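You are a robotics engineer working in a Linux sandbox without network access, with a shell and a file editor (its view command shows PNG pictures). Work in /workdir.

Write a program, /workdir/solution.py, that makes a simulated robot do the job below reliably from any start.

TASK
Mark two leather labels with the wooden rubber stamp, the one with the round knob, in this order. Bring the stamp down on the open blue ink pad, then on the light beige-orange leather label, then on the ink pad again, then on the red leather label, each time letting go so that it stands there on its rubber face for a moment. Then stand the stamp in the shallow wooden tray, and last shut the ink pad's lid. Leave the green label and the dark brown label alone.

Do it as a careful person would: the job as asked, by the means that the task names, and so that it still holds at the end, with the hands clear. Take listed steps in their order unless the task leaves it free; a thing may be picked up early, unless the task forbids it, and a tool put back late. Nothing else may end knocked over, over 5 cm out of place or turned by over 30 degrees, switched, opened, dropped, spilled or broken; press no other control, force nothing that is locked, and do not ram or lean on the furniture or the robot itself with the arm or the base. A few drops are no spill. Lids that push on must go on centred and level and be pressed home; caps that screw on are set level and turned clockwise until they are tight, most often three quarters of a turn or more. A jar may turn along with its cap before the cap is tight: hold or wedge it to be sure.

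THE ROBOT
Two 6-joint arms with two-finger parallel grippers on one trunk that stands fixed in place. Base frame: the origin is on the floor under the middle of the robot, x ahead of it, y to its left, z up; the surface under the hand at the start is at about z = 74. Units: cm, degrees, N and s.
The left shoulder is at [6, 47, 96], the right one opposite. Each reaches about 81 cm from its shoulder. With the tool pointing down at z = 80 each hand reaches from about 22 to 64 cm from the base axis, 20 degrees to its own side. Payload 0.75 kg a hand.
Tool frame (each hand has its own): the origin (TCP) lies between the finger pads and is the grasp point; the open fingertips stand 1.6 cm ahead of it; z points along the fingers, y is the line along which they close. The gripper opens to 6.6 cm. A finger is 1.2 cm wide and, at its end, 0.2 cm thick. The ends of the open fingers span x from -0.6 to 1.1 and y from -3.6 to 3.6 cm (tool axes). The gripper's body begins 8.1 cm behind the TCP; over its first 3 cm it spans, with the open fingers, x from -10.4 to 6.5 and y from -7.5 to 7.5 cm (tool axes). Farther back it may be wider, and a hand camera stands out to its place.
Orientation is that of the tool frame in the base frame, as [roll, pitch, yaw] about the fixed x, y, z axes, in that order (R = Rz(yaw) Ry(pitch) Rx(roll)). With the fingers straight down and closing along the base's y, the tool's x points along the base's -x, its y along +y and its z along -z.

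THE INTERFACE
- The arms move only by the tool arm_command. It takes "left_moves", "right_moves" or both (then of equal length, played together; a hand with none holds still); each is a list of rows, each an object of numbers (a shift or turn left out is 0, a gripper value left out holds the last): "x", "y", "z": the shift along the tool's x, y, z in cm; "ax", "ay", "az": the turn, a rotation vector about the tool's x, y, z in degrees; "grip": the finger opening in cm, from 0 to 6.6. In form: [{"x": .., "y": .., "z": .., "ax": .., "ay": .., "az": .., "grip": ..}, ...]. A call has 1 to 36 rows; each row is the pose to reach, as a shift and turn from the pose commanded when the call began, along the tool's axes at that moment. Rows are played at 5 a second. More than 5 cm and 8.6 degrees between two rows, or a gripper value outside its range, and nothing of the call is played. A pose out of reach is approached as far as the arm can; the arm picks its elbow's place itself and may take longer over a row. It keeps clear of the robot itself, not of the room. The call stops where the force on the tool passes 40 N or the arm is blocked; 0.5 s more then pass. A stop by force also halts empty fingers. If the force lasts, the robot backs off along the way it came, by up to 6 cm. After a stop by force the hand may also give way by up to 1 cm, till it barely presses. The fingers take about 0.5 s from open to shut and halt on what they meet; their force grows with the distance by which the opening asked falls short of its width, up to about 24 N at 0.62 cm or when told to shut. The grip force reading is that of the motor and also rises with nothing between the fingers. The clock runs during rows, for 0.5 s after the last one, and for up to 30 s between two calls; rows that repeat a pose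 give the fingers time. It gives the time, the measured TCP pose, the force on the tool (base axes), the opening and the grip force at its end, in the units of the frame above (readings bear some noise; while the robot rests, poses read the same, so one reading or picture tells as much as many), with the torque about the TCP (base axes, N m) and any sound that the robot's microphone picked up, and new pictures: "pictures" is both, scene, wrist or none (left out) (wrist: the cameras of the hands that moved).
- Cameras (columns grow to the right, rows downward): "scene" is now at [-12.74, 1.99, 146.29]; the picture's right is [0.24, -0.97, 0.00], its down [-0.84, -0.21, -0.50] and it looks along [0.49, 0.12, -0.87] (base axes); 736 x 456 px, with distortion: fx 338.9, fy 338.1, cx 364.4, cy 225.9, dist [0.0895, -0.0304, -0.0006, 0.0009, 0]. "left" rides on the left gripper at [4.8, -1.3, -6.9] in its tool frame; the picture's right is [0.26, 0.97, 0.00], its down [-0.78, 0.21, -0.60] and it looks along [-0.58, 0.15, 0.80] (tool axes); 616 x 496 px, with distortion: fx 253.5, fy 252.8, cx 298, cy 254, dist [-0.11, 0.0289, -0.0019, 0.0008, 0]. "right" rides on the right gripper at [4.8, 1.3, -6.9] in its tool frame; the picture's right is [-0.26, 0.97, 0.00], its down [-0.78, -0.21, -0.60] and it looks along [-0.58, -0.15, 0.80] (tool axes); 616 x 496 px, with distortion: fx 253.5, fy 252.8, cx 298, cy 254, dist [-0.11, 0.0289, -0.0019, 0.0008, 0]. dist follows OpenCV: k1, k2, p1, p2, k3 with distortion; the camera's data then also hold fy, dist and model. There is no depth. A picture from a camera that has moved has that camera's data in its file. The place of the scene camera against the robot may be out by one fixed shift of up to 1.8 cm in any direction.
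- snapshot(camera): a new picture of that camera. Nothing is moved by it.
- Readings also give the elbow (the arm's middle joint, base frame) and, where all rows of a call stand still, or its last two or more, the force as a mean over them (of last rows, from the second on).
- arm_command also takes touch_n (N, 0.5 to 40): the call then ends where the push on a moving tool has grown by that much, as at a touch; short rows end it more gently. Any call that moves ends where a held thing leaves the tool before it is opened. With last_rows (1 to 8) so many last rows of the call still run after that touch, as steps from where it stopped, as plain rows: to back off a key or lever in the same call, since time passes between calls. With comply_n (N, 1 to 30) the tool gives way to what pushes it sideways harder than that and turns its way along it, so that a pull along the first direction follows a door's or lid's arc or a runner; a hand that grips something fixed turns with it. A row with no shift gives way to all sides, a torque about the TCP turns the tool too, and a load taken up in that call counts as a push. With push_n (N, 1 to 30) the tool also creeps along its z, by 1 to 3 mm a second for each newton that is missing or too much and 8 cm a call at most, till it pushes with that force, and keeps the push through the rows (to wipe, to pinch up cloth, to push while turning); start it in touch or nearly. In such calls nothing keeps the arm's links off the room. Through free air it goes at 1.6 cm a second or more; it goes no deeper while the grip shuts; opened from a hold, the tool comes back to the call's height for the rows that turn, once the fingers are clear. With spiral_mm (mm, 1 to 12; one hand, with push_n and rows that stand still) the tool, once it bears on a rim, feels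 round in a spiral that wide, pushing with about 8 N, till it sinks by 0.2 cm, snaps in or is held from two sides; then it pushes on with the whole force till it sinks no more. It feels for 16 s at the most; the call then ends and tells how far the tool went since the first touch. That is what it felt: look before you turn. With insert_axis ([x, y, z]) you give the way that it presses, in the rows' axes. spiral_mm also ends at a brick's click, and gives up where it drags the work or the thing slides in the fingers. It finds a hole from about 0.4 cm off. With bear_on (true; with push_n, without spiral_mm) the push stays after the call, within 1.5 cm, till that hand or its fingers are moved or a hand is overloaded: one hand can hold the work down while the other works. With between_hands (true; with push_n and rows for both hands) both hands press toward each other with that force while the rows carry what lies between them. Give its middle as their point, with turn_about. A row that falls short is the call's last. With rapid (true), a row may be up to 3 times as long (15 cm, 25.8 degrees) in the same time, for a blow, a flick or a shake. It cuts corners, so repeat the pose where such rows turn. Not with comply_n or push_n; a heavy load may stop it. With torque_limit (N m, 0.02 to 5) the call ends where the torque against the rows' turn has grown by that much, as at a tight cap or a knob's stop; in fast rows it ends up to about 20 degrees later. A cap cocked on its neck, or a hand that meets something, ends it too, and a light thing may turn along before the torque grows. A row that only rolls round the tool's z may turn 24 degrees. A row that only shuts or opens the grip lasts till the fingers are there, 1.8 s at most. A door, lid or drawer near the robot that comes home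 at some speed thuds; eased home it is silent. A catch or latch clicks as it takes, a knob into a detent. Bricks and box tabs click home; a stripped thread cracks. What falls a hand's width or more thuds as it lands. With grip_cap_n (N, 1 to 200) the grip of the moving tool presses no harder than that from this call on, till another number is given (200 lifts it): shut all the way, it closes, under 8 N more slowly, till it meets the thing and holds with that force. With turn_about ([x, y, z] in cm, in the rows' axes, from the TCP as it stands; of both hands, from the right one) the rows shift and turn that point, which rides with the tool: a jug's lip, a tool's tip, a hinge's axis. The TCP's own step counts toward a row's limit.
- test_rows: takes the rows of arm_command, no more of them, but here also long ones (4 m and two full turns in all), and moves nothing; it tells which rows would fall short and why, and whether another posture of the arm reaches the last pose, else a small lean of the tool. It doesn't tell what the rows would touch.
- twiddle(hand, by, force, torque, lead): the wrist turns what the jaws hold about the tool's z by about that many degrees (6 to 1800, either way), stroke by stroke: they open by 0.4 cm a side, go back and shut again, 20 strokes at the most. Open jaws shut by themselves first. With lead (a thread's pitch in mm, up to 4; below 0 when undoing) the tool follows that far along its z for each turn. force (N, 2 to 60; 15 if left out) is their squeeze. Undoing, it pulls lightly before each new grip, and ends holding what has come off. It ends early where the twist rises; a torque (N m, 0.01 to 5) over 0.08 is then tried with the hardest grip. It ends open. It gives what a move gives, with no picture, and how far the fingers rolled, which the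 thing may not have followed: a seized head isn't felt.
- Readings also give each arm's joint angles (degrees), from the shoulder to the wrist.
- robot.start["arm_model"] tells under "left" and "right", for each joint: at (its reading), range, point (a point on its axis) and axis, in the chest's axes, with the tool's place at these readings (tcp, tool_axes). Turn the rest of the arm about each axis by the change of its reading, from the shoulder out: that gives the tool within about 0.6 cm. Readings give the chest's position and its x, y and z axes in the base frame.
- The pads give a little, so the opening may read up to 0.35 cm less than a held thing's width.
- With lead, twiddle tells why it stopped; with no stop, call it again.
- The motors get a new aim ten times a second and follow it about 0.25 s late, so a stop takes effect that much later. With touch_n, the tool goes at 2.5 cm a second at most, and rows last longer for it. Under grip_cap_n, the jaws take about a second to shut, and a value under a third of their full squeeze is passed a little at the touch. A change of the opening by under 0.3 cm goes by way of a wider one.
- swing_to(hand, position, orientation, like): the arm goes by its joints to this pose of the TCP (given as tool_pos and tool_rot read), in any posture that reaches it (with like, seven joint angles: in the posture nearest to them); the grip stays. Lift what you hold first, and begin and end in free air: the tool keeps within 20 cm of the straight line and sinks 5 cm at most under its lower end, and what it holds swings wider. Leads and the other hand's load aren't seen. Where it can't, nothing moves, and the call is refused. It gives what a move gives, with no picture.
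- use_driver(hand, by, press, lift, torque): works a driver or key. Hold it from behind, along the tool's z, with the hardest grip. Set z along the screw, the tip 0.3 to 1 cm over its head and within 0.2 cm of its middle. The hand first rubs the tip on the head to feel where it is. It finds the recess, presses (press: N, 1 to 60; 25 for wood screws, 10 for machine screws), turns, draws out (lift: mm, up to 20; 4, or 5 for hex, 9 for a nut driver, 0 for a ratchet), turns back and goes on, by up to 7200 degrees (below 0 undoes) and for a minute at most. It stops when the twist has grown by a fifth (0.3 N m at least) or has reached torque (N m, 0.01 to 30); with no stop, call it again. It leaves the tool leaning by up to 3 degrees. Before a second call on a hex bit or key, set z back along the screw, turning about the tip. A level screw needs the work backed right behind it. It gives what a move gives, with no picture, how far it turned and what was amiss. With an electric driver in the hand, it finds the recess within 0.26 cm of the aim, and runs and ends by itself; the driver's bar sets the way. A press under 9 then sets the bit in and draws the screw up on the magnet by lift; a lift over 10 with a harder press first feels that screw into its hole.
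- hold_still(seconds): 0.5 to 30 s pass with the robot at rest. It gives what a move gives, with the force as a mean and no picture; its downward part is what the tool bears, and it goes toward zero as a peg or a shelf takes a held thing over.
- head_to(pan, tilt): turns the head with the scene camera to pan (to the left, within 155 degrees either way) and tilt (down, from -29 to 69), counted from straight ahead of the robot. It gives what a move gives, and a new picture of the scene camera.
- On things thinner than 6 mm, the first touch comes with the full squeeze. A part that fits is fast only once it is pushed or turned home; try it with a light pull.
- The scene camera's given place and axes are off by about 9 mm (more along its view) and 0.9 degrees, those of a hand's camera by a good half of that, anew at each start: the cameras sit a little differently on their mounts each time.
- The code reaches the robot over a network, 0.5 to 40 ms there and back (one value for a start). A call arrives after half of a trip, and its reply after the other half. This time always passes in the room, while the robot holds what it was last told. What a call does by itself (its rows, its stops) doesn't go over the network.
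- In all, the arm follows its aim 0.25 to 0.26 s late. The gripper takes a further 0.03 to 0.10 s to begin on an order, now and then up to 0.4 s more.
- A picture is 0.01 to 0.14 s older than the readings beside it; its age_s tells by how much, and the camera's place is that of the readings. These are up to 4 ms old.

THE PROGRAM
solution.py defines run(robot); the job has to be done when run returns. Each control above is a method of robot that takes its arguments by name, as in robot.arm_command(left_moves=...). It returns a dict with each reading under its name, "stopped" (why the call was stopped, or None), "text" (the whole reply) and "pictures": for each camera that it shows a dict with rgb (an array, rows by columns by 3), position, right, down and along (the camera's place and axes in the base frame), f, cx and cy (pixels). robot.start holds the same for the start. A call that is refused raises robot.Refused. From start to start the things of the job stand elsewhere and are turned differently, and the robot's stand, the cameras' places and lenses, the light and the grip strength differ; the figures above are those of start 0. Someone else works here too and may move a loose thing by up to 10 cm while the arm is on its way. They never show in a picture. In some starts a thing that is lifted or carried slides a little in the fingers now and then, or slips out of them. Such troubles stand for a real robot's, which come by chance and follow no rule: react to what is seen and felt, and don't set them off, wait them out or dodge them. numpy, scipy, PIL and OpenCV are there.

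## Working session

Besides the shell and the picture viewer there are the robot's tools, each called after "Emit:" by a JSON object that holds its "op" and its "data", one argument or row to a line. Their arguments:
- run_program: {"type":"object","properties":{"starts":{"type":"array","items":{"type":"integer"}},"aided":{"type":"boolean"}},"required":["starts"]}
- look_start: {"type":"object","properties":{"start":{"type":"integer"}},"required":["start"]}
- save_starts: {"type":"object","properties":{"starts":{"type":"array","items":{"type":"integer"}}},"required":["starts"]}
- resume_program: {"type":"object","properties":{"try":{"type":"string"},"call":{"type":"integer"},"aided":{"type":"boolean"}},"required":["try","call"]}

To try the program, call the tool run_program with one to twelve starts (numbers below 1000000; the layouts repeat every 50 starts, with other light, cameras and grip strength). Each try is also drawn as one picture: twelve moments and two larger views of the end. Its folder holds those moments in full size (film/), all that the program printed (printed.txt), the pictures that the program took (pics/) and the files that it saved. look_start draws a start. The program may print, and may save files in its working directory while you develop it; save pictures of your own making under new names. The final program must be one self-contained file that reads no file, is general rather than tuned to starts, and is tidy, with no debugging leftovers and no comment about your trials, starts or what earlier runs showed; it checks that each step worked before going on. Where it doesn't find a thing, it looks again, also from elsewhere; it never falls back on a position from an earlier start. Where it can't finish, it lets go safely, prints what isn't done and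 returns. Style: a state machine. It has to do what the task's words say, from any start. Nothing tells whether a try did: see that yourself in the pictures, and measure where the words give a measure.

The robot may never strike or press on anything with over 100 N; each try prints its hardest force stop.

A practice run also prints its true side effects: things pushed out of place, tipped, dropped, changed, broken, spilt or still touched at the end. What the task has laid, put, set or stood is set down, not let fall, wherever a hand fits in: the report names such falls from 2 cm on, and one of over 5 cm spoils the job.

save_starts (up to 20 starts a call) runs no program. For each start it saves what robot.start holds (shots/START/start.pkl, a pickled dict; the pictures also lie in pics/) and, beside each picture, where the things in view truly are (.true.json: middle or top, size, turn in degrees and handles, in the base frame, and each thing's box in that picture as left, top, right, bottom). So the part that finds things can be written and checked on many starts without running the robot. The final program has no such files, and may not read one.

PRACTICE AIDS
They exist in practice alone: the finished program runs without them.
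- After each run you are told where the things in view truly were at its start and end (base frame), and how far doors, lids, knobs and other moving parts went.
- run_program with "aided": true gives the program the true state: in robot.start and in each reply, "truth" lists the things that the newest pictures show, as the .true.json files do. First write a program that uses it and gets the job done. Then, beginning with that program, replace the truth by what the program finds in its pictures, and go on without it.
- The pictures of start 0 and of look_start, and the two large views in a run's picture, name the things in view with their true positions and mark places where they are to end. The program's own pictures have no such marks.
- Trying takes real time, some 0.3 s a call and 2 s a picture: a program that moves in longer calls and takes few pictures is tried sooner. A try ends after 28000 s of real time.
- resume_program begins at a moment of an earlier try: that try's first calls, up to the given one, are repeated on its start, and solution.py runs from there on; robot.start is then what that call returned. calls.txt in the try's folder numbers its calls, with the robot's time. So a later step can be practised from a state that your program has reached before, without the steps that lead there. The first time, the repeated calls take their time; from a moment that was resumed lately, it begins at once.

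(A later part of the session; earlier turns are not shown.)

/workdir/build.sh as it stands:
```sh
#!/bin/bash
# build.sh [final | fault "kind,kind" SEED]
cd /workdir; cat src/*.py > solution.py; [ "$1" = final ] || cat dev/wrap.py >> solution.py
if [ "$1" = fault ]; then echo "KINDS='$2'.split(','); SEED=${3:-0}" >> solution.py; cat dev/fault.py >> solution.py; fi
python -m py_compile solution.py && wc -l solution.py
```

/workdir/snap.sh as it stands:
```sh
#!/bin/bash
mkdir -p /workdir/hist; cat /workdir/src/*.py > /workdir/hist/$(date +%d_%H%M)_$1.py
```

Emit:
{"op": "run_program", "data": {
  "starts": [820018,820005,830003,830010,830011,830017,830021,830023,830026,830031,830040,830047]
}}

```text
start 820018: the program ran to its end; ended at 246 s after 190 calls; force stops 0; side effects: none; picture: runs/040_start820018/film.png
truly, at the start (base frame, cm): rubber stamp middle [44.9, -9.5, 77.9], turned 56.0 degrees; ink pad middle [38.7, 6.8, 74.6], turned 124.0 degrees; leather label middle [43.3, 26.7, 74.2], turned 110.0 degrees; leather label middle [36.6, -22.0, 74.2], turned -21.0 degrees; label tray top [34.8, 25.2, 74.5], turned -94.0 degrees; ink pad lid middle [34.0, 3.6, 78.7], turned to 115.0 degrees (shut 0.0, open 115.0); leather label middle [45.0, 33.0, 74.2], turned -90.0 degrees; row counter plus key middle [53.6, 23.3, 76.0], slid to -0.0 (shut 0.0, open 0.2); row counter clear key middle [53.6, 20.3, 76.0], slid to -0.0 (shut 0.0, open 0.2); row counter middle [55.5, 22.0, 74.9], turned -90.0 degrees; label tray middle [34.8, 25.2, 74.7], turned -94.0 degrees; pale yarn ball middle [64.0, 42.8, 78.0], turned -90.0 degrees; crochet hook middle [73.0, 25.5, 82.5], turned 9.0 degrees; crochet hook middle [72.5, 22.0, 82.4],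 turned 136.0 degrees; yarn scale middle [68.0, -57.0, 74.9], turned -97.0 degrees; mottled yarn ball middle [66.4, 51.6, 78.3], turned -90.0 degrees
truly, at the end (base frame, cm): rubber stamp middle [34.8, 25.0, 78.4], turned -94.0 degrees; ink pad middle [38.7, 6.8, 74.6], turned 124.0 degrees; leather label middle [43.3, 26.7, 74.2], turned 110.0 degrees; leather label middle [36.6, -22.0, 74.2], turned -21.0 degrees; label tray top [34.8, 25.2, 74.5], turned -94.0 degrees; ink pad lid middle [38.9, 6.9, 75.5], turned to -0.0 degrees (shut 0.0, open 115.0); leather label middle [45.0, 33.0, 74.2], turned -90.0 degrees; stitch chart middle [43.5, 63.2, 74.0], its own corners [[35.5, 70.5, 74.0], [35.6, 55.9, 74.0], [51.4, 56.0, 74.0], [51.3, 70.6, 74.0]], 100% lying open; label tray middle [34.8, 25.2, 74.7], turned -94.0 degrees; pale yarn ball middle [64.0, 42.8, 78.0], turned -90.0 degrees; crochet hook middle [44.5, 72.7, 75.4], turned -8.0 degrees; row counter plus key middle [53.6, 23.3, 76.0], slid to -0.0 (shut 0.0, open 0.2); bead bowl middle [63.0, -39.0, 76.6], turned -90.0 degrees; yarn scale tare button middle [58.8, -61.4, 75.9], slid to -0.0 (shut 0.0, open 0.2); yarn ball middle [44.5, 76.9, 78.8], turned -90.0 degrees; mottled yarn ball middle [66.4, 51.6, 78.3], turned -90.0 degrees
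truly, parts that move: ink pad lid turns from 0 (shut) to 115 (open) degrees: 115 at the start, -0 to 115 on the way, -0 at the end; row counter plus key slides from 0 (shut) to 2 (open) mm: -0 at the start, -0 to -0 on the way, -0 at the end; row counter clear key slides from 0 (shut) to 2 (open) mm: -0 at the start, -0 to -0 on the way, -0 at the end; yarn scale tare button slides from 0 (shut) to 2 (open) mm: -0 at the start, -0 to -0 on the way, -0 at the end
The stamp stood on the pad.
The stamp stood on the beige label.
The stamp stood on the pad.
The stamp stood on the red label.
The stamp stood in the tray.
The ink pad's lid is shut.
The job is done.
looks 53 calls 190 real 414

start 820005: the program ran to its end; ended at 254 s after 175 calls; force stops 0; side effects: none; picture: runs/040_start820005/film.png
truly, at the start (base frame, cm): rubber stamp middle [25.7, -8.5, 77.9], turned -172.0 degrees; ink pad middle [33.0, -0.1, 74.6], turned -162.0 degrees; leather label middle [40.5, 21.0, 74.2], turned 79.0 degrees; leather label middle [39.0, -24.6, 74.2], turned -137.0 degrees; label tray top [29.7, 23.2, 74.5], turned 5.0 degrees; ink pad lid middle [34.8, -5.5, 78.7], turned to 115.0 degrees (shut 0.0, open 115.0); row counter plus key middle [49.0, 18.3, 76.0], slid to -0.0 (shut 0.0, open 0.2); row counter clear key middle [49.0, 15.3, 76.0], slid to -0.0 (shut 0.0, open 0.2); row counter middle [50.9, 17.0, 74.9], turned -90.0 degrees; label tray middle [29.7, 23.2, 74.7], turned 5.0 degrees; leather label middle [40.4, 28.0, 74.2], turned -90.0 degrees; mobile phone middle [52.9, 4.5, 74.4], turned -73.0 degrees; crochet hook middle [67.9, 17.0, 82.4], turned 136.0 degrees; leather label middle [24.4, -2.0, 74.2], turned -90.0 degrees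; crochet hook middle [68.4, 20.5, 82.5], turned 9.0 degrees; care card middle [49.9, -10.0, 74.0], turned -103.0 degrees
truly, at the end (base frame, cm): rubber stamp middle [29.9, 23.0, 78.4], turned -174.0 degrees; ink pad middle [33.0, -0.1, 74.6], turned -162.0 degrees; leather label middle [40.5, 21.0, 74.2], turned 79.0 degrees; leather label middle [39.0, -24.6, 74.2], turned -137.0 degrees; label tray top [29.7, 23.2, 74.5], turned 5.0 degrees; ink pad lid middle [32.9, 0.1, 75.5], turned to -0.0 degrees (shut 0.0, open 115.0); stitch chart middle [38.5, 58.2, 74.0], its own corners [[30.5, 65.5, 74.0], [30.6, 50.9, 74.0], [46.4, 51.0, 74.0], [46.3, 65.6, 74.0]], 100% lying open; leather label middle [40.4, 28.0, 74.2], turned -90.0 degrees; crochet hook middle [39.5, 67.7, 75.4], turned -8.0 degrees; label tray middle [29.7, 23.2, 74.7], turned 5.0 degrees; pale yarn ball middle [59.0, 37.8, 78.0], turned -90.0 degrees; yarn ball middle [39.5, 72.0, 78.8], turned -90.0 degrees; mottled yarn ball middle [61.4, 46.6, 78.3], turned -90.0 degrees; bead bowl middle [58.0, -44.0, 76.6], turned -90.0 degrees; stoneware plate middle [39.7, 72.1, 75.3], turned -90.0 degrees; yarn scale tare button middle [53.8, -66.4, 75.9], slid to -0.0 (shut 0.0, open 0.2)
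truly, parts that move: ink pad lid turns from 0 (shut) to 115 (open) degrees: 115 at the start, -0 to 115 on the way, -0 at the end; row counter plus key slides from 0 (shut) to 2 (open) mm: -0 at the start, -0 to -0 on the way, -0 at the end; row counter clear key slides from 0 (shut) to 2 (open) mm: -0 at the start, -0 to -0 on the way, -0 at the end; yarn scale tare button slides from 0 (shut) to 2 (open) mm: -0 at the start, -0 to -0 on the way, -0 at the end
The stamp stood on the pad.
The stamp stood on the beige label.
The stamp stood on the pad.
The stamp stood on the red label.
The stamp stood in the tray.
The ink pad's lid is shut.
The job is done.
looks 51 calls 175 real 429

start 830003: the program ran to its end; ended at 176 s after 156 calls; force stops 0; side effects: none; picture: runs/040_start830003/film.png
truly, at the start (base frame, cm): rubber stamp middle [42.9, -6.5, 77.9], turned -30.0 degrees; ink pad middle [44.2, 13.9, 74.6], turned 80.0 degrees; leather label middle [54.0, 34.7, 74.2], turned -58.0 degrees; leather label middle [54.0, 8.1, 74.2], turned -73.0 degrees; label tray top [35.8, 30.4, 74.5], turned 40.0 degrees; ink pad lid middle [38.6, 14.9, 78.7], turned to 115.0 degrees (shut 0.0, open 115.0); yarn scale tare button middle [58.8, -56.4, 75.9], slid to -0.0 (shut 0.0, open 0.2); label tray middle [35.8, 30.4, 74.7], turned 40.0 degrees; row counter clear key middle [60.6, 30.3, 76.0], slid to -0.0 (shut 0.0, open 0.2); row counter plus key middle [60.6, 33.3, 76.0], slid to -0.0 (shut 0.0, open 0.2); leather label middle [52.0, 43.0, 74.2], turned -90.0 degrees; row counter middle [62.5, 32.0, 74.9], turned -90.0 degrees; leather label middle [36.0, 13.0, 74.2], turned -90.0 degrees; yarn scale middle [68.0, -52.0, 74.9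], turned -97.0 degrees; pale yarn ball middle [64.0, 47.8, 78.0], turned -90.0 degrees; mobile phone middle [64.5, 19.5, 74.4], turned -73.0 degrees
truly, at the end (base frame, cm): rubber stamp middle [35.7, 30.6, 78.4], turned -125.0 degrees; ink pad middle [44.2, 13.9, 74.6], turned 80.0 degrees; leather label middle [54.0, 34.7, 74.2], turned -58.0 degrees; leather label middle [54.0, 8.1, 74.2], turned -73.0 degrees; label tray top [35.8, 30.4, 74.5], turned 40.0 degrees; ink pad lid middle [44.4, 13.8, 75.5], turned to -0.0 degrees (shut 0.0, open 115.0); label tray middle [35.8, 30.4, 74.7], turned 40.0 degrees; leather label middle [52.0, 43.0, 74.2], turned -90.0 degrees; stitch chart middle [43.5, 68.2, 74.0], its own corners [[35.5, 75.5, 74.0], [35.6, 60.9, 74.0], [51.4, 61.0, 74.0], [51.3, 75.6, 74.0]], 100% lying open; yarn scale tare button middle [58.8, -56.4, 75.9], slid to -0.0 (shut 0.0, open 0.2); pale yarn ball middle [64.0, 47.8, 78.0], turned -90.0 degrees; row counter plus key middle [60.6, 33.3, 76.0], slid to -0.0 (shut 0.0, open 0.2); bead bowl middle [63.0, -34.0, 76.6], turned -90.0 degrees; row counter clear key middle [60.6, 30.3, 76.0], slid to -0.0 (shut 0.0, open 0.2); row counter middle [62.5, 32.0, 74.9], turned -90.0 degrees; mottled yarn ball middle [66.4, 56.6, 78.3], turned -90.0 degrees
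truly, parts that move: ink pad lid turns from 0 (shut) to 115 (open) degrees: 115 at the start, -0 to 115 on the way, -0 at the end; yarn scale tare button slides from 0 (shut) to 2 (open) mm: -0 at the start, -0 to -0 on the way, -0 at the end; row counter clear key slides from 0 (shut) to 2 (open) mm: -0 at the start, -0 to -0 on the way, -0 at the end; row counter plus key slides from 0 (shut) to 2 (open) mm: -0 at the start, -0 to -0 on the way, -0 at the end
The stamp stood on the pad.
The stamp stood on the beige label.
The stamp stood on the pad.
The stamp stood on the red label.
The stamp stood in the tray.
The ink pad's lid is shut.
The job is done.
looks 48 calls 156 real 298

start 830010: the program ran to its end; ended at 185 s after 158 calls; force stops 0; side effects: none; picture: runs/040_start830010/film.png
truly, at the start (base frame, cm): rubber stamp middle [30.6, -10.5, 77.9], turned 154.0 degrees; ink pad middle [31.8, 9.3, 74.6], turned 118.0 degrees; leather label middle [35.8, 26.6, 74.2], turned 14.0 degrees; leather label middle [25.0, -1.3, 74.2], turned 32.0 degrees; label tray top [27.1, 34.4, 74.5], turned -88.0 degrees; ink pad lid middle [26.8, 6.6, 78.7], turned to 115.0 degrees (shut 0.0, open 115.0); care card middle [44.3, 0.0, 74.0], turned -103.0 degrees; row counter plus key middle [43.4, 28.3, 76.0], slid to -0.0 (shut 0.0, open 0.2); row counter clear key middle [43.4, 25.3, 76.0], slid to -0.0 (shut 0.0, open 0.2); row counter middle [45.3, 27.0, 74.9], turned -90.0 degrees; leather label middle [34.8, 38.0, 74.2], turned -90.0 degrees; crochet hook middle [62.8, 30.5, 82.5], turned 9.0 degrees; crochet hook middle [62.3, 27.0, 82.4], turned 136.0 degrees; label tray middle [27.1, 34.4, 74.7], turned -88.0 degrees;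 pale yarn ball middle [54.0, 47.8, 78.0], turned -90.0 degrees; mobile phone middle [47.3, 14.5, 74.4], turned -73.0 degrees
truly, at the end (base frame, cm): rubber stamp middle [26.7, 34.7, 78.4], turned 97.0 degrees; ink pad middle [31.8, 9.3, 74.6], turned 118.0 degrees; leather label middle [35.7, 26.7, 74.2], turned 14.0 degrees; leather label middle [25.0, -1.3, 74.2], turned 32.0 degrees; label tray top [27.1, 34.4, 74.5], turned -88.0 degrees; ink pad lid middle [32.0, 9.4, 75.5], turned to -0.0 degrees (shut 0.0, open 115.0); leather label middle [34.8, 38.0, 74.2], turned -90.0 degrees; label tray middle [27.1, 34.4, 74.7], turned -88.0 degrees; pale yarn ball middle [54.0, 47.8, 78.0], turned -90.0 degrees; yarn scale tare button middle [48.8, -56.4, 75.9], slid to -0.0 (shut 0.0, open 0.2); row counter plus key middle [43.4, 28.3, 76.0], slid to -0.0 (shut 0.0, open 0.2); row counter clear key middle [43.4, 25.3, 76.0], slid to -0.0 (shut 0.0, open 0.2); mottled yarn ball middle [56.3, 56.6, 78.3], turned -90.0 degrees; row counter middle [45.3, 27.0, 74.9], turned -90.0 degrees; bead bowl middle [53.0, -34.0, 76.6], turned -90.0 degrees; stitch chart middle [33.4, 68.2, 74.0], its own corners [[25.5, 75.5, 74.0], [25.6, 60.9, 74.0], [41.4, 61.0, 74.0], [41.3, 75.6, 74.0]], 100% lying open
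truly, parts that move: ink pad lid turns from 0 (shut) to 115 (open) degrees: 115 at the start, -0 to 115 on the way, -0 at the end; row counter plus key slides from 0 (shut) to 2 (open) mm: -0 at the start, -0 to -0 on the way, -0 at the end; row counter clear key slides from 0 (shut) to 2 (open) mm: -0 at the start, -0 to -0 on the way, -0 at the end; yarn scale tare button slides from 0 (shut) to 2 (open) mm: -0 at the start, -0 to -0 on the way, -0 at the end
The stamp stood on the pad.
The stamp stood on the beige label.
The stamp stood on the pad.
The stamp stood on the red label.
The stamp stood in the tray.
The ink pad's lid is shut.
The job is done.
looks 47 calls 158 real 319

start 830011: the program ran to its end; ended at 236 s after 170 calls; force stops 0; side effects: none; picture: runs/040_start830011/film.png
truly, at the start (base frame, cm): rubber stamp middle [26.4, -9.0, 77.9], turned 110.0 degrees; ink pad middle [32.5, 5.0, 74.6], turned -159.0 degrees; leather label middle [40.9, 30.0, 74.2], turned 71.0 degrees; leather label middle [38.8, -12.2, 74.2], turned -88.0 degrees; label tray top [27.8, 23.6, 74.5], turned 0.0 degrees; ink pad lid middle [34.6, -0.3, 78.7], turned to 115.0 degrees (shut 0.0, open 115.0); row counter clear key middle [47.9, 25.3, 76.0], slid to -0.0 (shut 0.0, open 0.2); label tray middle [27.8, 23.6, 74.7], turned 0.0 degrees; leather label middle [23.3, 8.0, 74.2], turned -90.0 degrees; row counter plus key middle [47.9, 28.3, 76.0], slid to -0.0 (shut 0.0, open 0.2); row counter middle [49.8, 27.0, 74.9], turned -90.0 degrees; leather label middle [39.3, 38.0, 74.2], turned -90.0 degrees; mobile phone middle [51.8, 14.5, 74.4], turned -73.0 degrees; care card middle [48.8, 0.0, 74.0], turned -103.0 degrees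; crochet hook middle [66.8, 27.0, 82.4], turned 136.0 degrees; crochet hook middle [67.3, 30.5, 82.5], turned 9.0 degrees
truly, at the end (base frame, cm): rubber stamp middle [27.7, 23.8, 78.4], turned -150.0 degrees; ink pad middle [32.5, 5.0, 74.6], turned -159.0 degrees; leather label middle [40.9, 30.0, 74.2], turned 71.0 degrees; leather label middle [38.8, -12.2, 74.2], turned -88.0 degrees; label tray top [27.8, 23.6, 74.5], turned 0.0 degrees; ink pad lid middle [32.4, 5.2, 75.5], turned to -0.0 degrees (shut 0.0, open 115.0); leather label middle [39.3, 38.0, 74.2], turned -90.0 degrees; pale yarn ball middle [54.0, 47.8, 78.0], turned -90.0 degrees; yarn scale tare button middle [48.8, -56.4, 75.9], slid to -0.0 (shut 0.0, open 0.2); row counter plus key middle [47.9, 28.3, 76.0], slid to -0.0 (shut 0.0, open 0.2); mottled yarn ball middle [56.3, 56.6, 78.3], turned -90.0 degrees; bead bowl middle [53.0, -34.0, 76.6], turned -90.0 degrees; label tray middle [27.8, 23.6, 74.7], turned 0.0 degrees; stitch chart middle [33.4, 68.2, 74.0], its own corners [[25.5, 75.5, 74.0], [25.6, 60.9, 74.0], [41.4, 61.0, 74.0], [41.3, 75.6, 74.0]], 100% lying open; row counter middle [49.8, 27.0, 74.9], turned -90.0 degrees; yarn scale middle [58.0, -52.0, 74.9], turned -97.0 degrees
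truly, parts that move: ink pad lid turns from 0 (shut) to 115 (open) degrees: 115 at the start, -0 to 115 on the way, -0 at the end; row counter clear key slides from 0 (shut) to 2 (open) mm: -0 at the start, -0 to -0 on the way, -0 at the end; row counter plus key slides from 0 (shut) to 2 (open) mm: -0 at the start, -0 to -0 on the way, -0 at the end; yarn scale tare button slides from 0 (shut) to 2 (open) mm: -0 at the start, -0 to -0 on the way, -0 at the end
The stamp stood on the pad.
The stamp stood on the beige label.
The stamp stood on the pad.
The stamp stood on the red label.
The stamp stood in the tray.
The ink pad's lid is shut.
The job is done.
looks 47 calls 170 real 391

start 830017: the program ran to its end; ended at 202 s after 168 calls; force stops 0; side effects: none; picture: runs/040_start830017/film.png
truly, at the start (base frame, cm): rubber stamp middle [32.7, -22.9, 77.9], turned 107.0 degrees; ink pad middle [37.9, 1.3, 74.6], turned 94.0 degrees; leather label middle [55.5, 29.2, 74.2], turned 140.0 degrees; leather label middle [48.2, -14.1, 74.2], turned 175.0 degrees; label tray top [37.7, 19.0, 74.5], turned -98.0 degrees; ink pad lid middle [32.2, 0.9, 78.7], turned to 115.0 degrees (shut 0.0, open 115.0); label tray middle [37.7, 19.0, 74.7], turned -98.0 degrees; row counter clear key middle [54.9, 20.3, 76.0], slid to -0.0 (shut 0.0, open 0.2); leather label middle [46.3, 33.0, 74.2], turned -90.0 degrees; row counter plus key middle [54.9, 23.3, 76.0], slid to -0.0 (shut 0.0, open 0.2); leather label middle [30.3, 3.0, 74.2], turned -90.0 degrees; row counter middle [56.8, 22.0, 74.9], turned -90.0 degrees; mobile phone middle [58.8, 9.5, 74.4], turned -73.0 degrees; care card middle [55.8, -5.0, 74.0], turned -103.0 degrees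; crochet hook middle [73.8, 22.0, 82.4], turned 136.0 degrees; pale yarn ball middle [64.0, 42.8, 78.0], turned -90.0 degrees
truly, at the end (base frame, cm): rubber stamp middle [37.7, 19.2, 78.4], turned 26.0 degrees; ink pad middle [37.9, 1.3, 74.6], turned 94.0 degrees; leather label middle [55.5, 29.2, 74.2], turned 140.0 degrees; leather label middle [48.2, -14.1, 74.2], turned 175.0 degrees; label tray top [37.7, 19.0, 74.5], turned -98.0 degrees; ink pad lid middle [38.1, 1.3, 75.5], turned to -0.0 degrees (shut 0.0, open 115.0); leather label middle [46.3, 33.0, 74.2], turned -90.0 degrees; stitch chart middle [43.5, 63.2, 74.0], its own corners [[35.5, 70.5, 74.0], [35.6, 55.9, 74.0], [51.4, 56.0, 74.0], [51.3, 70.6, 74.0]], 100% lying open; label tray middle [37.7, 19.0, 74.7], turned -98.0 degrees; crochet hook middle [44.5, 72.7, 75.4], turned -8.0 degrees; pale yarn ball middle [64.0, 42.8, 78.0], turned -90.0 degrees; yarn scale tare button middle [58.8, -61.4, 75.9], slid to -0.0 (shut 0.0, open 0.2); bead bowl middle [63.0, -39.0, 76.6], turned -90.0 degrees; yarn ball middle [44.5, 76.9, 78.8], turned -90.0 degrees; row counter plus key middle [54.9, 23.3, 76.0], slid to -0.0 (shut 0.0, open 0.2); mottled yarn ball middle [66.4, 51.6, 78.3], turned -90.0 degrees
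truly, parts that move: ink pad lid turns from 0 (shut) to 115 (open) degrees: 115 at the start, -0 to 115 on the way, -0 at the end; row counter clear key slides from 0 (shut) to 2 (open) mm: -0 at the start, -0 to -0 on the way, -0 at the end; row counter plus key slides from 0 (shut) to 2 (open) mm: -0 at the start, -0 to -0 on the way, -0 at the end; yarn scale tare button slides from 0 (shut) to 2 (open) mm: -0 at the start, -0 to -0 on the way, -0 at the end
The stamp stood on the pad.
The stamp stood on the beige label.
The stamp stood on the pad.
The stamp stood on the red label.
The stamp stood in the tray.
The ink pad's lid is shut.
The job is done.
looks 49 calls 168 real 348

start 830021: the program ran to its end; ended at 214 s after 162 calls; force stops 0; side effects: none; picture: runs/040_start830021/film.png
truly, at the start (base frame, cm): rubber stamp middle [30.7, -5.0, 77.9], turned -121.0 degrees; ink pad middle [34.4, 9.6, 74.6], turned -3.0 degrees; leather label middle [40.4, 29.2, 74.2], turned -65.0 degrees; leather label middle [48.7, -10.3, 74.2], turned 9.0 degrees; label tray top [28.5, 26.3, 74.5], turned -30.0 degrees; ink pad lid middle [34.7, 15.3, 78.7], turned to 115.0 degrees (shut 0.0, open 115.0); row counter plus key middle [50.6, 27.6, 76.0], slid to -0.0 (shut 0.0, open 0.2); row counter clear key middle [50.6, 24.6, 76.0], slid to -0.0 (shut 0.0, open 0.2); leather label middle [42.0, 37.3, 74.2], turned -90.0 degrees; label tray middle [28.5, 26.3, 74.7], turned -30.0 degrees; row counter middle [52.5, 26.3, 74.9], turned -90.0 degrees; pale yarn ball middle [54.0, 42.8, 78.0], turned -90.0 degrees; leather label middle [26.0, 7.3, 74.2], turned -90.0 degrees; mobile phone middle [54.5, 13.8, 74.4], turned -73.0 degrees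; crochet hook middle [69.5, 26.3, 82.4], turned 136.0 degrees; pale yarn ball middle [63.4, 40.0, 78.0], turned -90.0 degrees
truly, at the end (base frame, cm): rubber stamp middle [28.1, 26.3, 78.4], turned 148.0 degrees; ink pad middle [34.4, 9.6, 74.6], turned -3.0 degrees; leather label middle [40.4, 29.2, 74.2], turned -65.0 degrees; leather label middle [48.7, -10.4, 74.2], turned 9.0 degrees; label tray top [28.5, 26.3, 74.5], turned -30.0 degrees; ink pad lid middle [34.4, 9.4, 75.5], turned to -0.0 degrees (shut 0.0, open 115.0); leather label middle [42.0, 37.3, 74.2], turned -90.0 degrees; pale yarn ball middle [54.0, 42.8, 78.0], turned -90.0 degrees; stitch chart middle [33.4, 63.2, 74.0], its own corners [[25.5, 70.5, 74.0], [25.6, 55.9, 74.0], [41.4, 56.0, 74.0], [41.3, 70.6, 74.0]], 100% lying open; mottled yarn ball middle [56.3, 51.6, 78.3], turned -90.0 degrees; bead bowl middle [53.0, -39.0, 76.6], turned -90.0 degrees; label tray middle [28.5, 26.3, 74.7], turned -30.0 degrees; yarn scale tare button middle [48.8, -61.4, 75.9], slid to -0.0 (shut 0.0, open 0.2); row counter plus key middle [50.6, 27.6, 76.0], slid to -0.0 (shut 0.0, open 0.2); crochet hook middle [34.5, 72.7, 75.4], turned -8.0 degrees; row counter middle [52.5, 26.3, 74.9], turned -90.0 degrees
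truly, parts that move: ink pad lid turns from 0 (shut) to 115 (open) degrees: 115 at the start, -0 to 115 on the way, -0 at the end; row counter plus key slides from 0 (shut) to 2 (open) mm: -0 at the start, -0 to -0 on the way, -0 at the end; row counter clear key slides from 0 (shut) to 2 (open) mm: -0 at the start, -0 to -0 on the way, -0 at the end; yarn scale tare button slides from 0 (shut) to 2 (open) mm: -0 at the start, -0 to -0 on the way, -0 at the end; winder zero key slides from 0 (shut) to 2 (open) mm: -0 at the start, -0 to -0 on the way, -0 at the end
The stamp stood on the pad.
The stamp stood on the beige label.
The stamp stood on the pad.
The stamp stood on the red label.
The stamp stood in the tray.
The ink pad's lid is shut.
The job is done.
looks 48 calls 162 real 364

start 830023: the program ran to its end; ended at 214 s after 174 calls; force stops 0; side effects: none; picture: runs/040_start830023/film.png
truly, at the start (base frame, cm): rubber stamp middle [33.1, -17.0, 77.9], turned -143.0 degrees; ink pad middle [37.3, 0.4, 74.6], turned -10.0 degrees; leather label middle [43.8, 15.1, 74.2], turned -176.0 degrees; leather label middle [44.9, -26.8, 74.2], turned -75.0 degrees; label tray top [30.6, 13.0, 74.5], turned -13.0 degrees; ink pad lid middle [38.3, 6.0, 78.7], turned to 115.0 degrees (shut 0.0, open 115.0); label tray middle [30.6, 13.0, 74.7], turned -13.0 degrees; row counter plus key middle [51.5, 18.3, 76.0], slid to -0.0 (shut 0.0, open 0.2); row counter clear key middle [51.5, 15.3, 76.0], slid to -0.0 (shut 0.0, open 0.2); leather label middle [42.9, 28.0, 74.2], turned -90.0 degrees; row counter middle [53.4, 17.0, 74.9], turned -90.0 degrees; leather label middle [26.9, -2.0, 74.2], turned -90.0 degrees; mobile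 phone middle [55.4, 4.5, 74.4], turned -73.0 degrees; care card middle [52.4, -10.0, 74.0], turned -103.0 degrees; pale yarn ball middle [59.0, 37.8, 78.0], turned -90.0 degrees; crochet hook middle [70.4, 17.0, 82.4], turned 136.0 degrees
truly, at the end (base frame, cm): rubber stamp middle [30.3, 12.7, 78.4], turned 162.0 degrees; ink pad middle [37.3, 0.3, 74.6], turned -10.0 degrees; leather label middle [43.9, 15.0, 74.2], turned -176.0 degrees; leather label middle [44.9, -26.8, 74.2], turned -75.0 degrees; label tray top [30.6, 13.0, 74.5], turned -13.0 degrees; ink pad lid middle [37.3, 0.1, 75.5], turned to -0.0 degrees (shut 0.0, open 115.0); stitch chart middle [38.4, 58.2, 74.0], its own corners [[30.5, 65.5, 74.0], [30.6, 50.9, 74.0], [46.4, 51.0, 74.0], [46.3, 65.6, 74.0]], 100% lying open; leather label middle [42.9, 28.0, 74.2], turned -90.0 degrees; crochet hook middle [39.5, 67.7, 75.4], turned -8.0 degrees; yarn ball middle [39.5, 72.0, 78.8], turned -90.0 degrees; bead bowl middle [58.0, -44.0, 76.6], turned -90.0 degrees; pale yarn ball middle [59.0, 37.8, 78.0], turned -90.0 degrees; mottled yarn ball middle [61.3, 46.6, 78.3], turned -90.0 degrees; stoneware plate middle [39.7, 72.1, 75.3], turned -90.0 degrees; yarn scale tare button middle [53.8, -66.4, 75.9], slid to -0.0 (shut 0.0, open 0.2); row counter plus key middle [51.5, 18.3, 76.0], slid to -0.0 (shut 0.0, open 0.2)
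truly, parts that move: ink pad lid turns from 0 (shut) to 115 (open) degrees: 115 at the start, -0 to 115 on the way, -0 at the end; row counter plus key slides from 0 (shut) to 2 (open) mm: -0 at the start, -0 to -0 on the way, -0 at the end; row counter clear key slides from 0 (shut) to 2 (open) mm: -0 at the start, -0 to -0 on the way, -0 at the end; yarn scale tare button slides from 0 (shut) to 2 (open) mm: -0 at the start, -0 to -0 on the way, -0 at the end
The stamp stood on the pad.
The stamp stood on the beige label.
The stamp stood on the pad.
The stamp stood on the red label.
The stamp stood in the tray.
The ink pad's lid is shut.
The job is done.
looks 47 calls 174 real 369

start 830026: the program ran to its end; ended at 199 s after 152 calls; force stops 0; side effects: none; picture: runs/040_start830026/film.png
truly, at the start (base frame, cm): rubber stamp middle [30.5, -4.5, 77.9], turned 174.0 degrees; ink pad middle [40.0, 0.7, 74.6], turned 72.0 degrees; leather label middle [41.5, 25.1, 74.2], turned 158.0 degrees; leather label middle [39.0, -22.4, 74.2], turned 136.0 degrees; label tray top [29.6, 21.9, 74.5], turned -30.0 degrees; ink pad lid middle [34.6, 2.4, 78.7], turned to 115.0 degrees (shut 0.0, open 115.0); label tray middle [29.6, 21.9, 74.7], turned -30.0 degrees; row counter clear key middle [51.3, 20.3, 76.0], slid to -0.0 (shut 0.0, open 0.2); row counter plus key middle [51.3, 23.3, 76.0], slid to -0.0 (shut 0.0, open 0.2); row counter middle [53.2, 22.0, 74.9], turned -90.0 degrees; leather label middle [26.7, 3.0, 74.2], turned -90.0 degrees; mobile phone middle [55.2, 9.5, 74.4], turned -73.0 degrees; leather label middle [42.7, 33.0, 74.2], turned -90.0 degrees; care card middle [52.2, -5.0, 74.0], turned -103.0 degrees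; crochet hook middle [70.2, 22.0, 82.4], turned 136.0 degrees; crochet hook middle [70.7, 25.5, 82.5], turned 9.0 degrees
truly, at the end (base frame, cm): rubber stamp middle [29.2, 21.1, 78.4], turned -15.0 degrees; ink pad middle [40.0, 0.7, 74.6], turned 72.0 degrees; leather label middle [41.5, 25.1, 74.2], turned 158.0 degrees; leather label middle [39.0, -22.4, 74.2], turned 136.0 degrees; label tray top [29.6, 21.9, 74.5], turned -30.0 degrees; ink pad lid middle [40.2, 0.6, 75.5], turned to -0.0 degrees (shut 0.0, open 115.0); leather label middle [42.7, 33.0, 74.2], turned -90.0 degrees; stitch chart middle [38.5, 63.2, 74.0], its own corners [[30.5, 70.5, 74.0], [30.6, 55.9, 74.0], [46.4, 56.0, 74.0], [46.3, 70.6, 74.0]], 100% lying open; pale yarn ball middle [59.0, 42.8, 78.0], turned -90.0 degrees; label tray middle [29.6, 21.9, 74.7], turned -30.0 degrees; bead bowl middle [58.0, -39.0, 76.6], turned -90.0 degrees; yarn scale tare button middle [53.8, -61.4, 75.9], slid to -0.0 (shut 0.0, open 0.2); mottled yarn ball middle [61.4, 51.6, 78.3], turned -90.0 degrees; crochet hook middle [39.5, 72.7, 75.4], turned -8.0 degrees; row counter plus key middle [51.3, 23.3, 76.0], slid to -0.0 (shut 0.0, open 0.2); yarn ball middle [39.5, 77.0, 78.8], turned -90.0 degrees
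truly, parts that move: ink pad lid turns from 0 (shut) to 115 (open) degrees: 115 at the start, -0 to 115 on the way, -0 at the end; row counter clear key slides from 0 (shut) to 2 (open) mm: -0 at the start, -0 to -0 on the way, -0 at the end; row counter plus key slides from 0 (shut) to 2 (open) mm: -0 at the start, -0 to -0 on the way, -0 at the end; yarn scale tare button slides from 0 (shut) to 2 (open) mm: -0 at the start, -0 to -0 on the way, -0 at the end
The stamp stood on the pad.
The stamp stood on the beige label.
The stamp stood on the pad.
The stamp stood on the red label.
The stamp stood in the tray.
The ink pad's lid is shut.
The job is done.
looks 46 calls 152 real 346

start 830031: the program ran to its end; ended at 208 s after 168 calls; force stops 0; side effects: none; picture: runs/040_start830031/film.png
truly, at the start (base frame, cm): rubber stamp middle [33.2, -20.4, 77.9], turned -82.0 degrees; ink pad middle [36.9, -4.4, 74.6], turned -65.0 degrees; leather label middle [38.5, 15.3, 74.2], turned 93.0 degrees; leather label middle [28.3, -7.1, 74.2], turned -162.0 degrees; label tray top [29.0, 26.8, 74.5], turned 160.0 degrees; ink pad lid middle [42.1, -2.0, 78.7], turned to 115.0 degrees (shut 0.0, open 115.0); row counter clear key middle [48.5, 20.3, 76.0], slid to -0.0 (shut 0.0, open 0.2); row counter plus key middle [48.5, 23.3, 76.0], slid to -0.0 (shut 0.0, open 0.2); row counter middle [50.4, 22.0, 74.9], turned -90.0 degrees; label tray middle [29.0, 26.8, 74.7], turned 160.0 degrees; leather label middle [39.9, 33.0, 74.2], turned -90.0 degrees; mobile phone middle [52.4, 9.5, 74.4], turned -73.0 degrees; care card middle [49.4, -5.0, 74.0], turned -103.0 degrees; leather label middle [23.9, 3.0, 74.2], turned -90.0 degrees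; crochet hook middle [67.4, 22.0, 82.4], turned 136.0 degrees; crochet hook middle [67.9, 25.5, 82.5], turned 9.0 degrees
truly, at the end (base frame, cm): rubber stamp middle [28.8, 27.1, 78.4], turned -5.0 degrees; ink pad middle [36.9, -4.4, 74.6], turned -65.0 degrees; leather label middle [38.5, 15.3, 74.2], turned 93.0 degrees; leather label middle [28.3, -7.1, 74.2], turned -162.0 degrees; label tray top [29.0, 26.8, 74.5], turned 160.0 degrees; ink pad lid middle [36.7, -4.5, 75.5], turned to -0.0 degrees (shut 0.0, open 115.0); leather label middle [39.9, 33.0, 74.2], turned -90.0 degrees; stitch chart middle [38.5, 63.2, 74.0], its own corners [[30.5, 70.5, 74.0], [30.6, 55.9, 74.0], [46.4, 56.0, 74.0], [46.3, 70.6, 74.0]], 100% lying open; label tray middle [29.0, 26.8, 74.7], turned 160.0 degrees; pale yarn ball middle [59.0, 42.8, 78.0], turned -90.0 degrees; bead bowl middle [58.0, -39.0, 76.6], turned -90.0 degrees; yarn scale tare button middle [53.8, -61.4, 75.9], slid to -0.0 (shut 0.0, open 0.2); row counter plus key middle [48.5, 23.3, 76.0], slid to -0.0 (shut 0.0, open 0.2); mottled yarn ball middle [61.4, 51.6, 78.3], turned -90.0 degrees; crochet hook middle [39.5, 72.7, 75.4], turned -8.0 degrees; row counter clear key middle [48.5, 20.3, 76.0], slid to -0.0 (shut 0.0, open 0.2)
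truly, parts that move: ink pad lid turns from 0 (shut) to 115 (open) degrees: 115 at the start, -0 to 115 on the way, -0 at the end; row counter clear key slides from 0 (shut) to 2 (open) mm: -0 at the start, -0 to -0 on the way, -0 at the end; row counter plus key slides from 0 (shut) to 2 (open) mm: -0 at the start, -0 to -0 on the way, -0 at the end; yarn scale tare button slides from 0 (shut) to 2 (open) mm: -0 at the start, -0 to -0 on the way, -0 at the end
The stamp stood on the pad.
The stamp stood on the beige label.
The stamp stood on the pad.
The stamp stood on the red label.
The stamp stood in the tray.
The ink pad's lid is shut.
The job is done.
looks 48 calls 168 real 351

start 830040: the program ran to its end; ended at 214 s after 166 calls; force stops 0; side effects: none; picture: runs/040_start830040/film.png
truly, at the start (base frame, cm): rubber stamp middle [33.4, -14.3, 77.9], turned -98.0 degrees; ink pad middle [44.0, 0.1, 74.6], turned -125.0 degrees; leather label middle [46.9, 23.8, 74.2], turned -93.0 degrees; leather label middle [39.4, -9.8, 74.2], turned 103.0 degrees; label tray top [38.2, 27.3, 74.5], turned -91.0 degrees; ink pad lid middle [48.6, -3.2, 78.7], turned to 115.0 degrees (shut 0.0, open 115.0); label tray middle [38.2, 27.3, 74.7], turned -91.0 degrees; leather label middle [31.4, 8.0, 74.2], turned -90.0 degrees; row counter clear key middle [56.0, 25.3, 76.0], slid to -0.0 (shut 0.0, open 0.2); row counter plus key middle [56.0, 28.3, 76.0], slid to -0.0 (shut 0.0, open 0.2); row counter middle [57.9, 27.0, 74.9], turned -90.0 degrees; mobile phone middle [59.9, 14.5, 74.4], turned -73.0 degrees; leather label middle [47.4, 38.0, 74.2], turned -90.0 degrees; care card middle [56.9, 0.0, 74.0], turned -103.0 degrees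; crochet hook middle [74.9, 27.0, 82.4], turned 136.0 degrees; crochet hook middle [75.4, 30.5, 82.5], turned 9.0 degrees
truly, at the end (base frame, cm): rubber stamp middle [37.8, 27.4, 78.4], turned -66.0 degrees; ink pad middle [44.0, 0.1, 74.6], turned -125.0 degrees; leather label middle [46.9, 23.8, 74.2], turned -93.0 degrees; leather label middle [39.4, -9.8, 74.2], turned 103.0 degrees; label tray top [38.2, 27.3, 74.5], turned -91.0 degrees; ink pad lid middle [43.8, 0.2, 75.5], turned to -0.0 degrees (shut 0.0, open 115.0); leather label middle [47.4, 38.0, 74.2], turned -90.0 degrees; label tray middle [38.2, 27.3, 74.7], turned -91.0 degrees; stitch chart middle [43.5, 68.2, 74.0], its own corners [[35.5, 75.5, 74.0], [35.6, 60.9, 74.0], [51.4, 61.0, 74.0], [51.3, 75.6, 74.0]], 100% lying open; yarn scale tare button middle [58.8, -56.4, 75.9], slid to -0.0 (shut 0.0, open 0.2); row counter plus key middle [56.0, 28.3, 76.0], slid to -0.0 (shut 0.0, open 0.2); pale yarn ball middle [64.0, 47.8, 78.0], turned -90.0 degrees; row counter clear key middle [56.0, 25.3, 76.0], slid to -0.0 (shut 0.0, open 0.2); row counter middle [57.9, 27.0, 74.9], turned -90.0 degrees; bead bowl middle [63.0, -34.0, 76.6], turned -90.0 degrees; mottled yarn ball middle [66.4, 56.6, 78.3], turned -90.0 degrees
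truly, parts that move: ink pad lid turns from 0 (shut) to 115 (open) degrees: 115 at the start, -0 to 115 on the way, -0 at the end; row counter clear key slides from 0 (shut) to 2 (open) mm: -0 at the start, -0 to -0 on the way, -0 at the end; row counter plus key slides from 0 (shut) to 2 (open) mm: -0 at the start, -0 to -0 on the way, -0 at the end; yarn scale tare button slides from 0 (shut) to 2 (open) mm: -0 at the start, -0 to -0 on the way, -0 at the end
The stamp stood on the pad.
The stamp stood on the beige label.
The stamp stood on the pad.
The stamp stood on the red label.
The stamp stood in the tray.
The ink pad's lid is shut.
The job is done.
looks 47 calls 166 real 363

start 830047: the program ran to its end; ended at 206 s after 162 calls; force stops 0; side effects: none; picture: runs/040_start830047/film.png
truly, at the start (base frame, cm): rubber stamp middle [33.8, -7.3, 77.9], turned 109.0 degrees; ink pad middle [35.2, 4.6, 74.6], turned -44.0 degrees; leather label middle [39.5, 16.5, 74.2], turned 125.0 degrees; leather label middle [48.4, -16.3, 74.2], turned 29.0 degrees; label tray top [28.8, 23.4, 74.5], turned 105.0 degrees; ink pad lid middle [39.1, 8.7, 78.7], turned to 115.0 degrees (shut 0.0, open 115.0); leather label middle [25.0, 3.0, 74.2], turned -90.0 degrees; label tray middle [28.8, 23.4, 74.7], turned 105.0 degrees; row counter plus key middle [49.6, 23.3, 76.0], slid to -0.0 (shut 0.0, open 0.2); leather label middle [41.0, 33.0, 74.2], turned -90.0 degrees; row counter clear key middle [49.6, 20.3, 76.0], slid to -0.0 (shut 0.0, open 0.2); row counter middle [51.5, 22.0, 74.9], turned -90.0 degrees; care card middle [50.5, -5.0, 74.0], turned -103.0 degrees; mobile phone middle [53.5, 9.5, 74.4], turned -73.0 degrees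; pale yarn ball middle [59.0, 42.8, 78.0], turned -90.0 degrees; crochet hook middle [68.5, 22.0, 82.4], turned 136.0 degrees
truly, at the end (base frame, cm): rubber stamp middle [29.4, 21.0, 78.4], turned 60.0 degrees; ink pad middle [35.2, 4.6, 74.6], turned -44.0 degrees; leather label middle [39.5, 16.5, 74.2], turned 125.0 degrees; leather label middle [48.4, -16.3, 74.2], turned 29.0 degrees; label tray top [28.8, 23.4, 74.5], turned 105.0 degrees; ink pad lid middle [35.1, 4.4, 75.5], turned to -0.0 degrees (shut 0.0, open 115.0); leather label middle [41.0, 33.0, 74.2], turned -90.0 degrees; stitch chart middle [38.5, 63.2, 74.0], its own corners [[30.5, 70.5, 74.0], [30.6, 55.9, 74.0], [46.4, 56.0, 74.0], [46.3, 70.6, 74.0]], 100% lying open; label tray middle [28.8, 23.4, 74.7], turned 105.0 degrees; pale yarn ball middle [59.0, 42.8, 78.0], turned -90.0 degrees; bead bowl middle [58.0, -39.0, 76.6], turned -90.0 degrees; yarn scale tare button middle [53.8, -61.4, 75.9], slid to -0.0 (shut 0.0, open 0.2); mottled yarn ball middle [61.4, 51.6, 78.3], turned -90.0 degrees; row counter plus key middle [49.6, 23.3, 76.0], slid to -0.0 (shut 0.0, open 0.2); crochet hook middle [39.5, 72.7, 75.4], turned -8.0 degrees; yarn ball middle [39.5, 77.0, 78.8], turned -90.0 degrees
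truly, parts that move: ink pad lid turns from 0 (shut) to 115 (open) degrees: 115 at the start, -0 to 115 on the way, -0 at the end; row counter plus key slides from 0 (shut) to 2 (open) mm: -0 at the start, -0 to -0 on the way, -0 at the end; row counter clear key slides from 0 (shut) to 2 (open) mm: -0 at the start, -0 to -0 on the way, -0 at the end; yarn scale tare button slides from 0 (shut) to 2 (open) mm: -0 at the start, -0 to -0 on the way, -0 at the end
The stamp stood on the pad.
The stamp stood on the beige label.
The stamp stood on the pad.
The stamp stood on the red label.
The stamp stood in the tray.
The ink pad's lid is shut.
The job is done.
looks 46 calls 162 real 342
```

```bash
cd /workdir && ./snap.sh calib; python sm.py 40 | cut -c1-170; for f in runs/040_start*/trace.txt; do sed -n '/^CALIBRATE/,/^SURVEY/p' $f | grep look | cut -c1-170 | sed "s/^/${f:14:6} /"; done
```

```text
820005 | p 0.0 y-0, b 0.2 y0, p 0.1 y-0, r 0.2 y-1, t 0.2 y2 | HO   114 right hand out of reach, approached as far as the arm can: row
820018 | p 0.4 y-4, b 0.1 y-0, p 0.2 y-0, r 0.2 y-0, t 0.2 y0 | HO 
830003 | p 0.0 y5, b 0.2 y-0, p 0.1 y-0, r 0.1 y-0, t 0.1 y16  
830010 | p 0.5 y0, b 0.4 y0, p 0.4 y-0, r 0.4 y-0, t 0.4 y5  
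830011 | p 0.0 y0, b 0.3 y0, p 0.2 y0, r 0.0 y1, t 0.2 y30  
830017 | p 0.3 y0, b 0.1 y-0, p 0.4 y-1, r 0.2 y-0, t 0.2 y-55  
830021 | p 0.1 y0, b 0.4 y-0, p 0.2 y0, r 0.1 y-0, t 0.4 y-1  
830023 | p 0.3 y0, b 0.1 y-0, p 0.1 y-0, r 0.3 y-0, t 0.4 y-5  
830026 | p 0.1 y-5, b 0.1 y-0, p 0.1 y1, r 0.2 y0, t 0.8 y14  
830031 | p 0.1 y0, b 0.1 y0, p 0.2 y0, r 0.3 y0, t 0.3 y14  
830040 | p 0.3 y-0, b 0.2 y1, p 0.2 y-0, r 0.2 y0, t 0.2 y26  
830047 | p 0.0 y-1, b 0.0 y0, p 0.2 y-0, r 0.2 y-0, t 2.5 y-45  
820018   look 4 c9 right pa10/99 tr10/97 re10/100 gr10/97 br10/99 be10/100 err [-0.4  0.2 -0.  -3.3  0.5  0.7]
830003   look 4 c9 right pa10/98 tr9/95 re10/100 gr10/95 br10/99 be10/100 ro10/72 ro10/72 err [ 0.   0.  -0.1 -0.7  1.4 -0.6]
```

```bash
cd /workdir && ./build.sh final && cp solution.py hist/final_b.py && awk 'length>120' solution.py; python -m pyflakes solution.py 2>&1 | head; grep -nE "open\(|pickle|imwrite|truth|debug|TODO|trial|start [0-9]" solution.py; sed -n 1,40p solution.py; grep -n "print(" solution.py
```

```text
1666 solution.py
python3.13: No module named pyflakes
"""Stamp two leather labels, stand the stamp in its tray and shut the ink pad.

The job is a state machine (class Job, at the end). It finds things by fitting
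their outlines to the camera pictures, keeps their places in a filter that also
learns how far the cameras and hands lie from their readings, and looks again
before and after every step.

Lengths are in cm, angles in degrees, and poses are 4 x 4 matrices.
"""

import itertools
from collections import namedtuple
from contextlib import suppress
from copy import copy
from enum import Enum, auto
from functools import lru_cache

import cv2
import numpy as np
from numpy.linalg import inv, norm
from scipy.optimize import least_squares
from scipy.spatial import ConvexHull
from scipy.spatial.transform import Rotation

TABLE_Z = 74.0
OPEN = 6.6
SIDES = ("left", "right")


class Setback(Exception):
    """A step did not work out."""


class FellShort(Setback):
    """An arm did not get to a pose that it was given."""


# ---------------------------------------------------------------------------
# Geometry
# ---------------------------------------------------------------------------
1314:                print(f"{state.name}: {setback}")
1447:        print(f"The stamp stood {place_words(self.station)}.")
1492:        print("The ink pad's lid is shut.")
1503:        print("The job is done.")
1539:        print("Not done:", ", ".join([*left, "seeing the ink pad's lid shut"]))
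1643:            print(f"The {name} was not found.")
```

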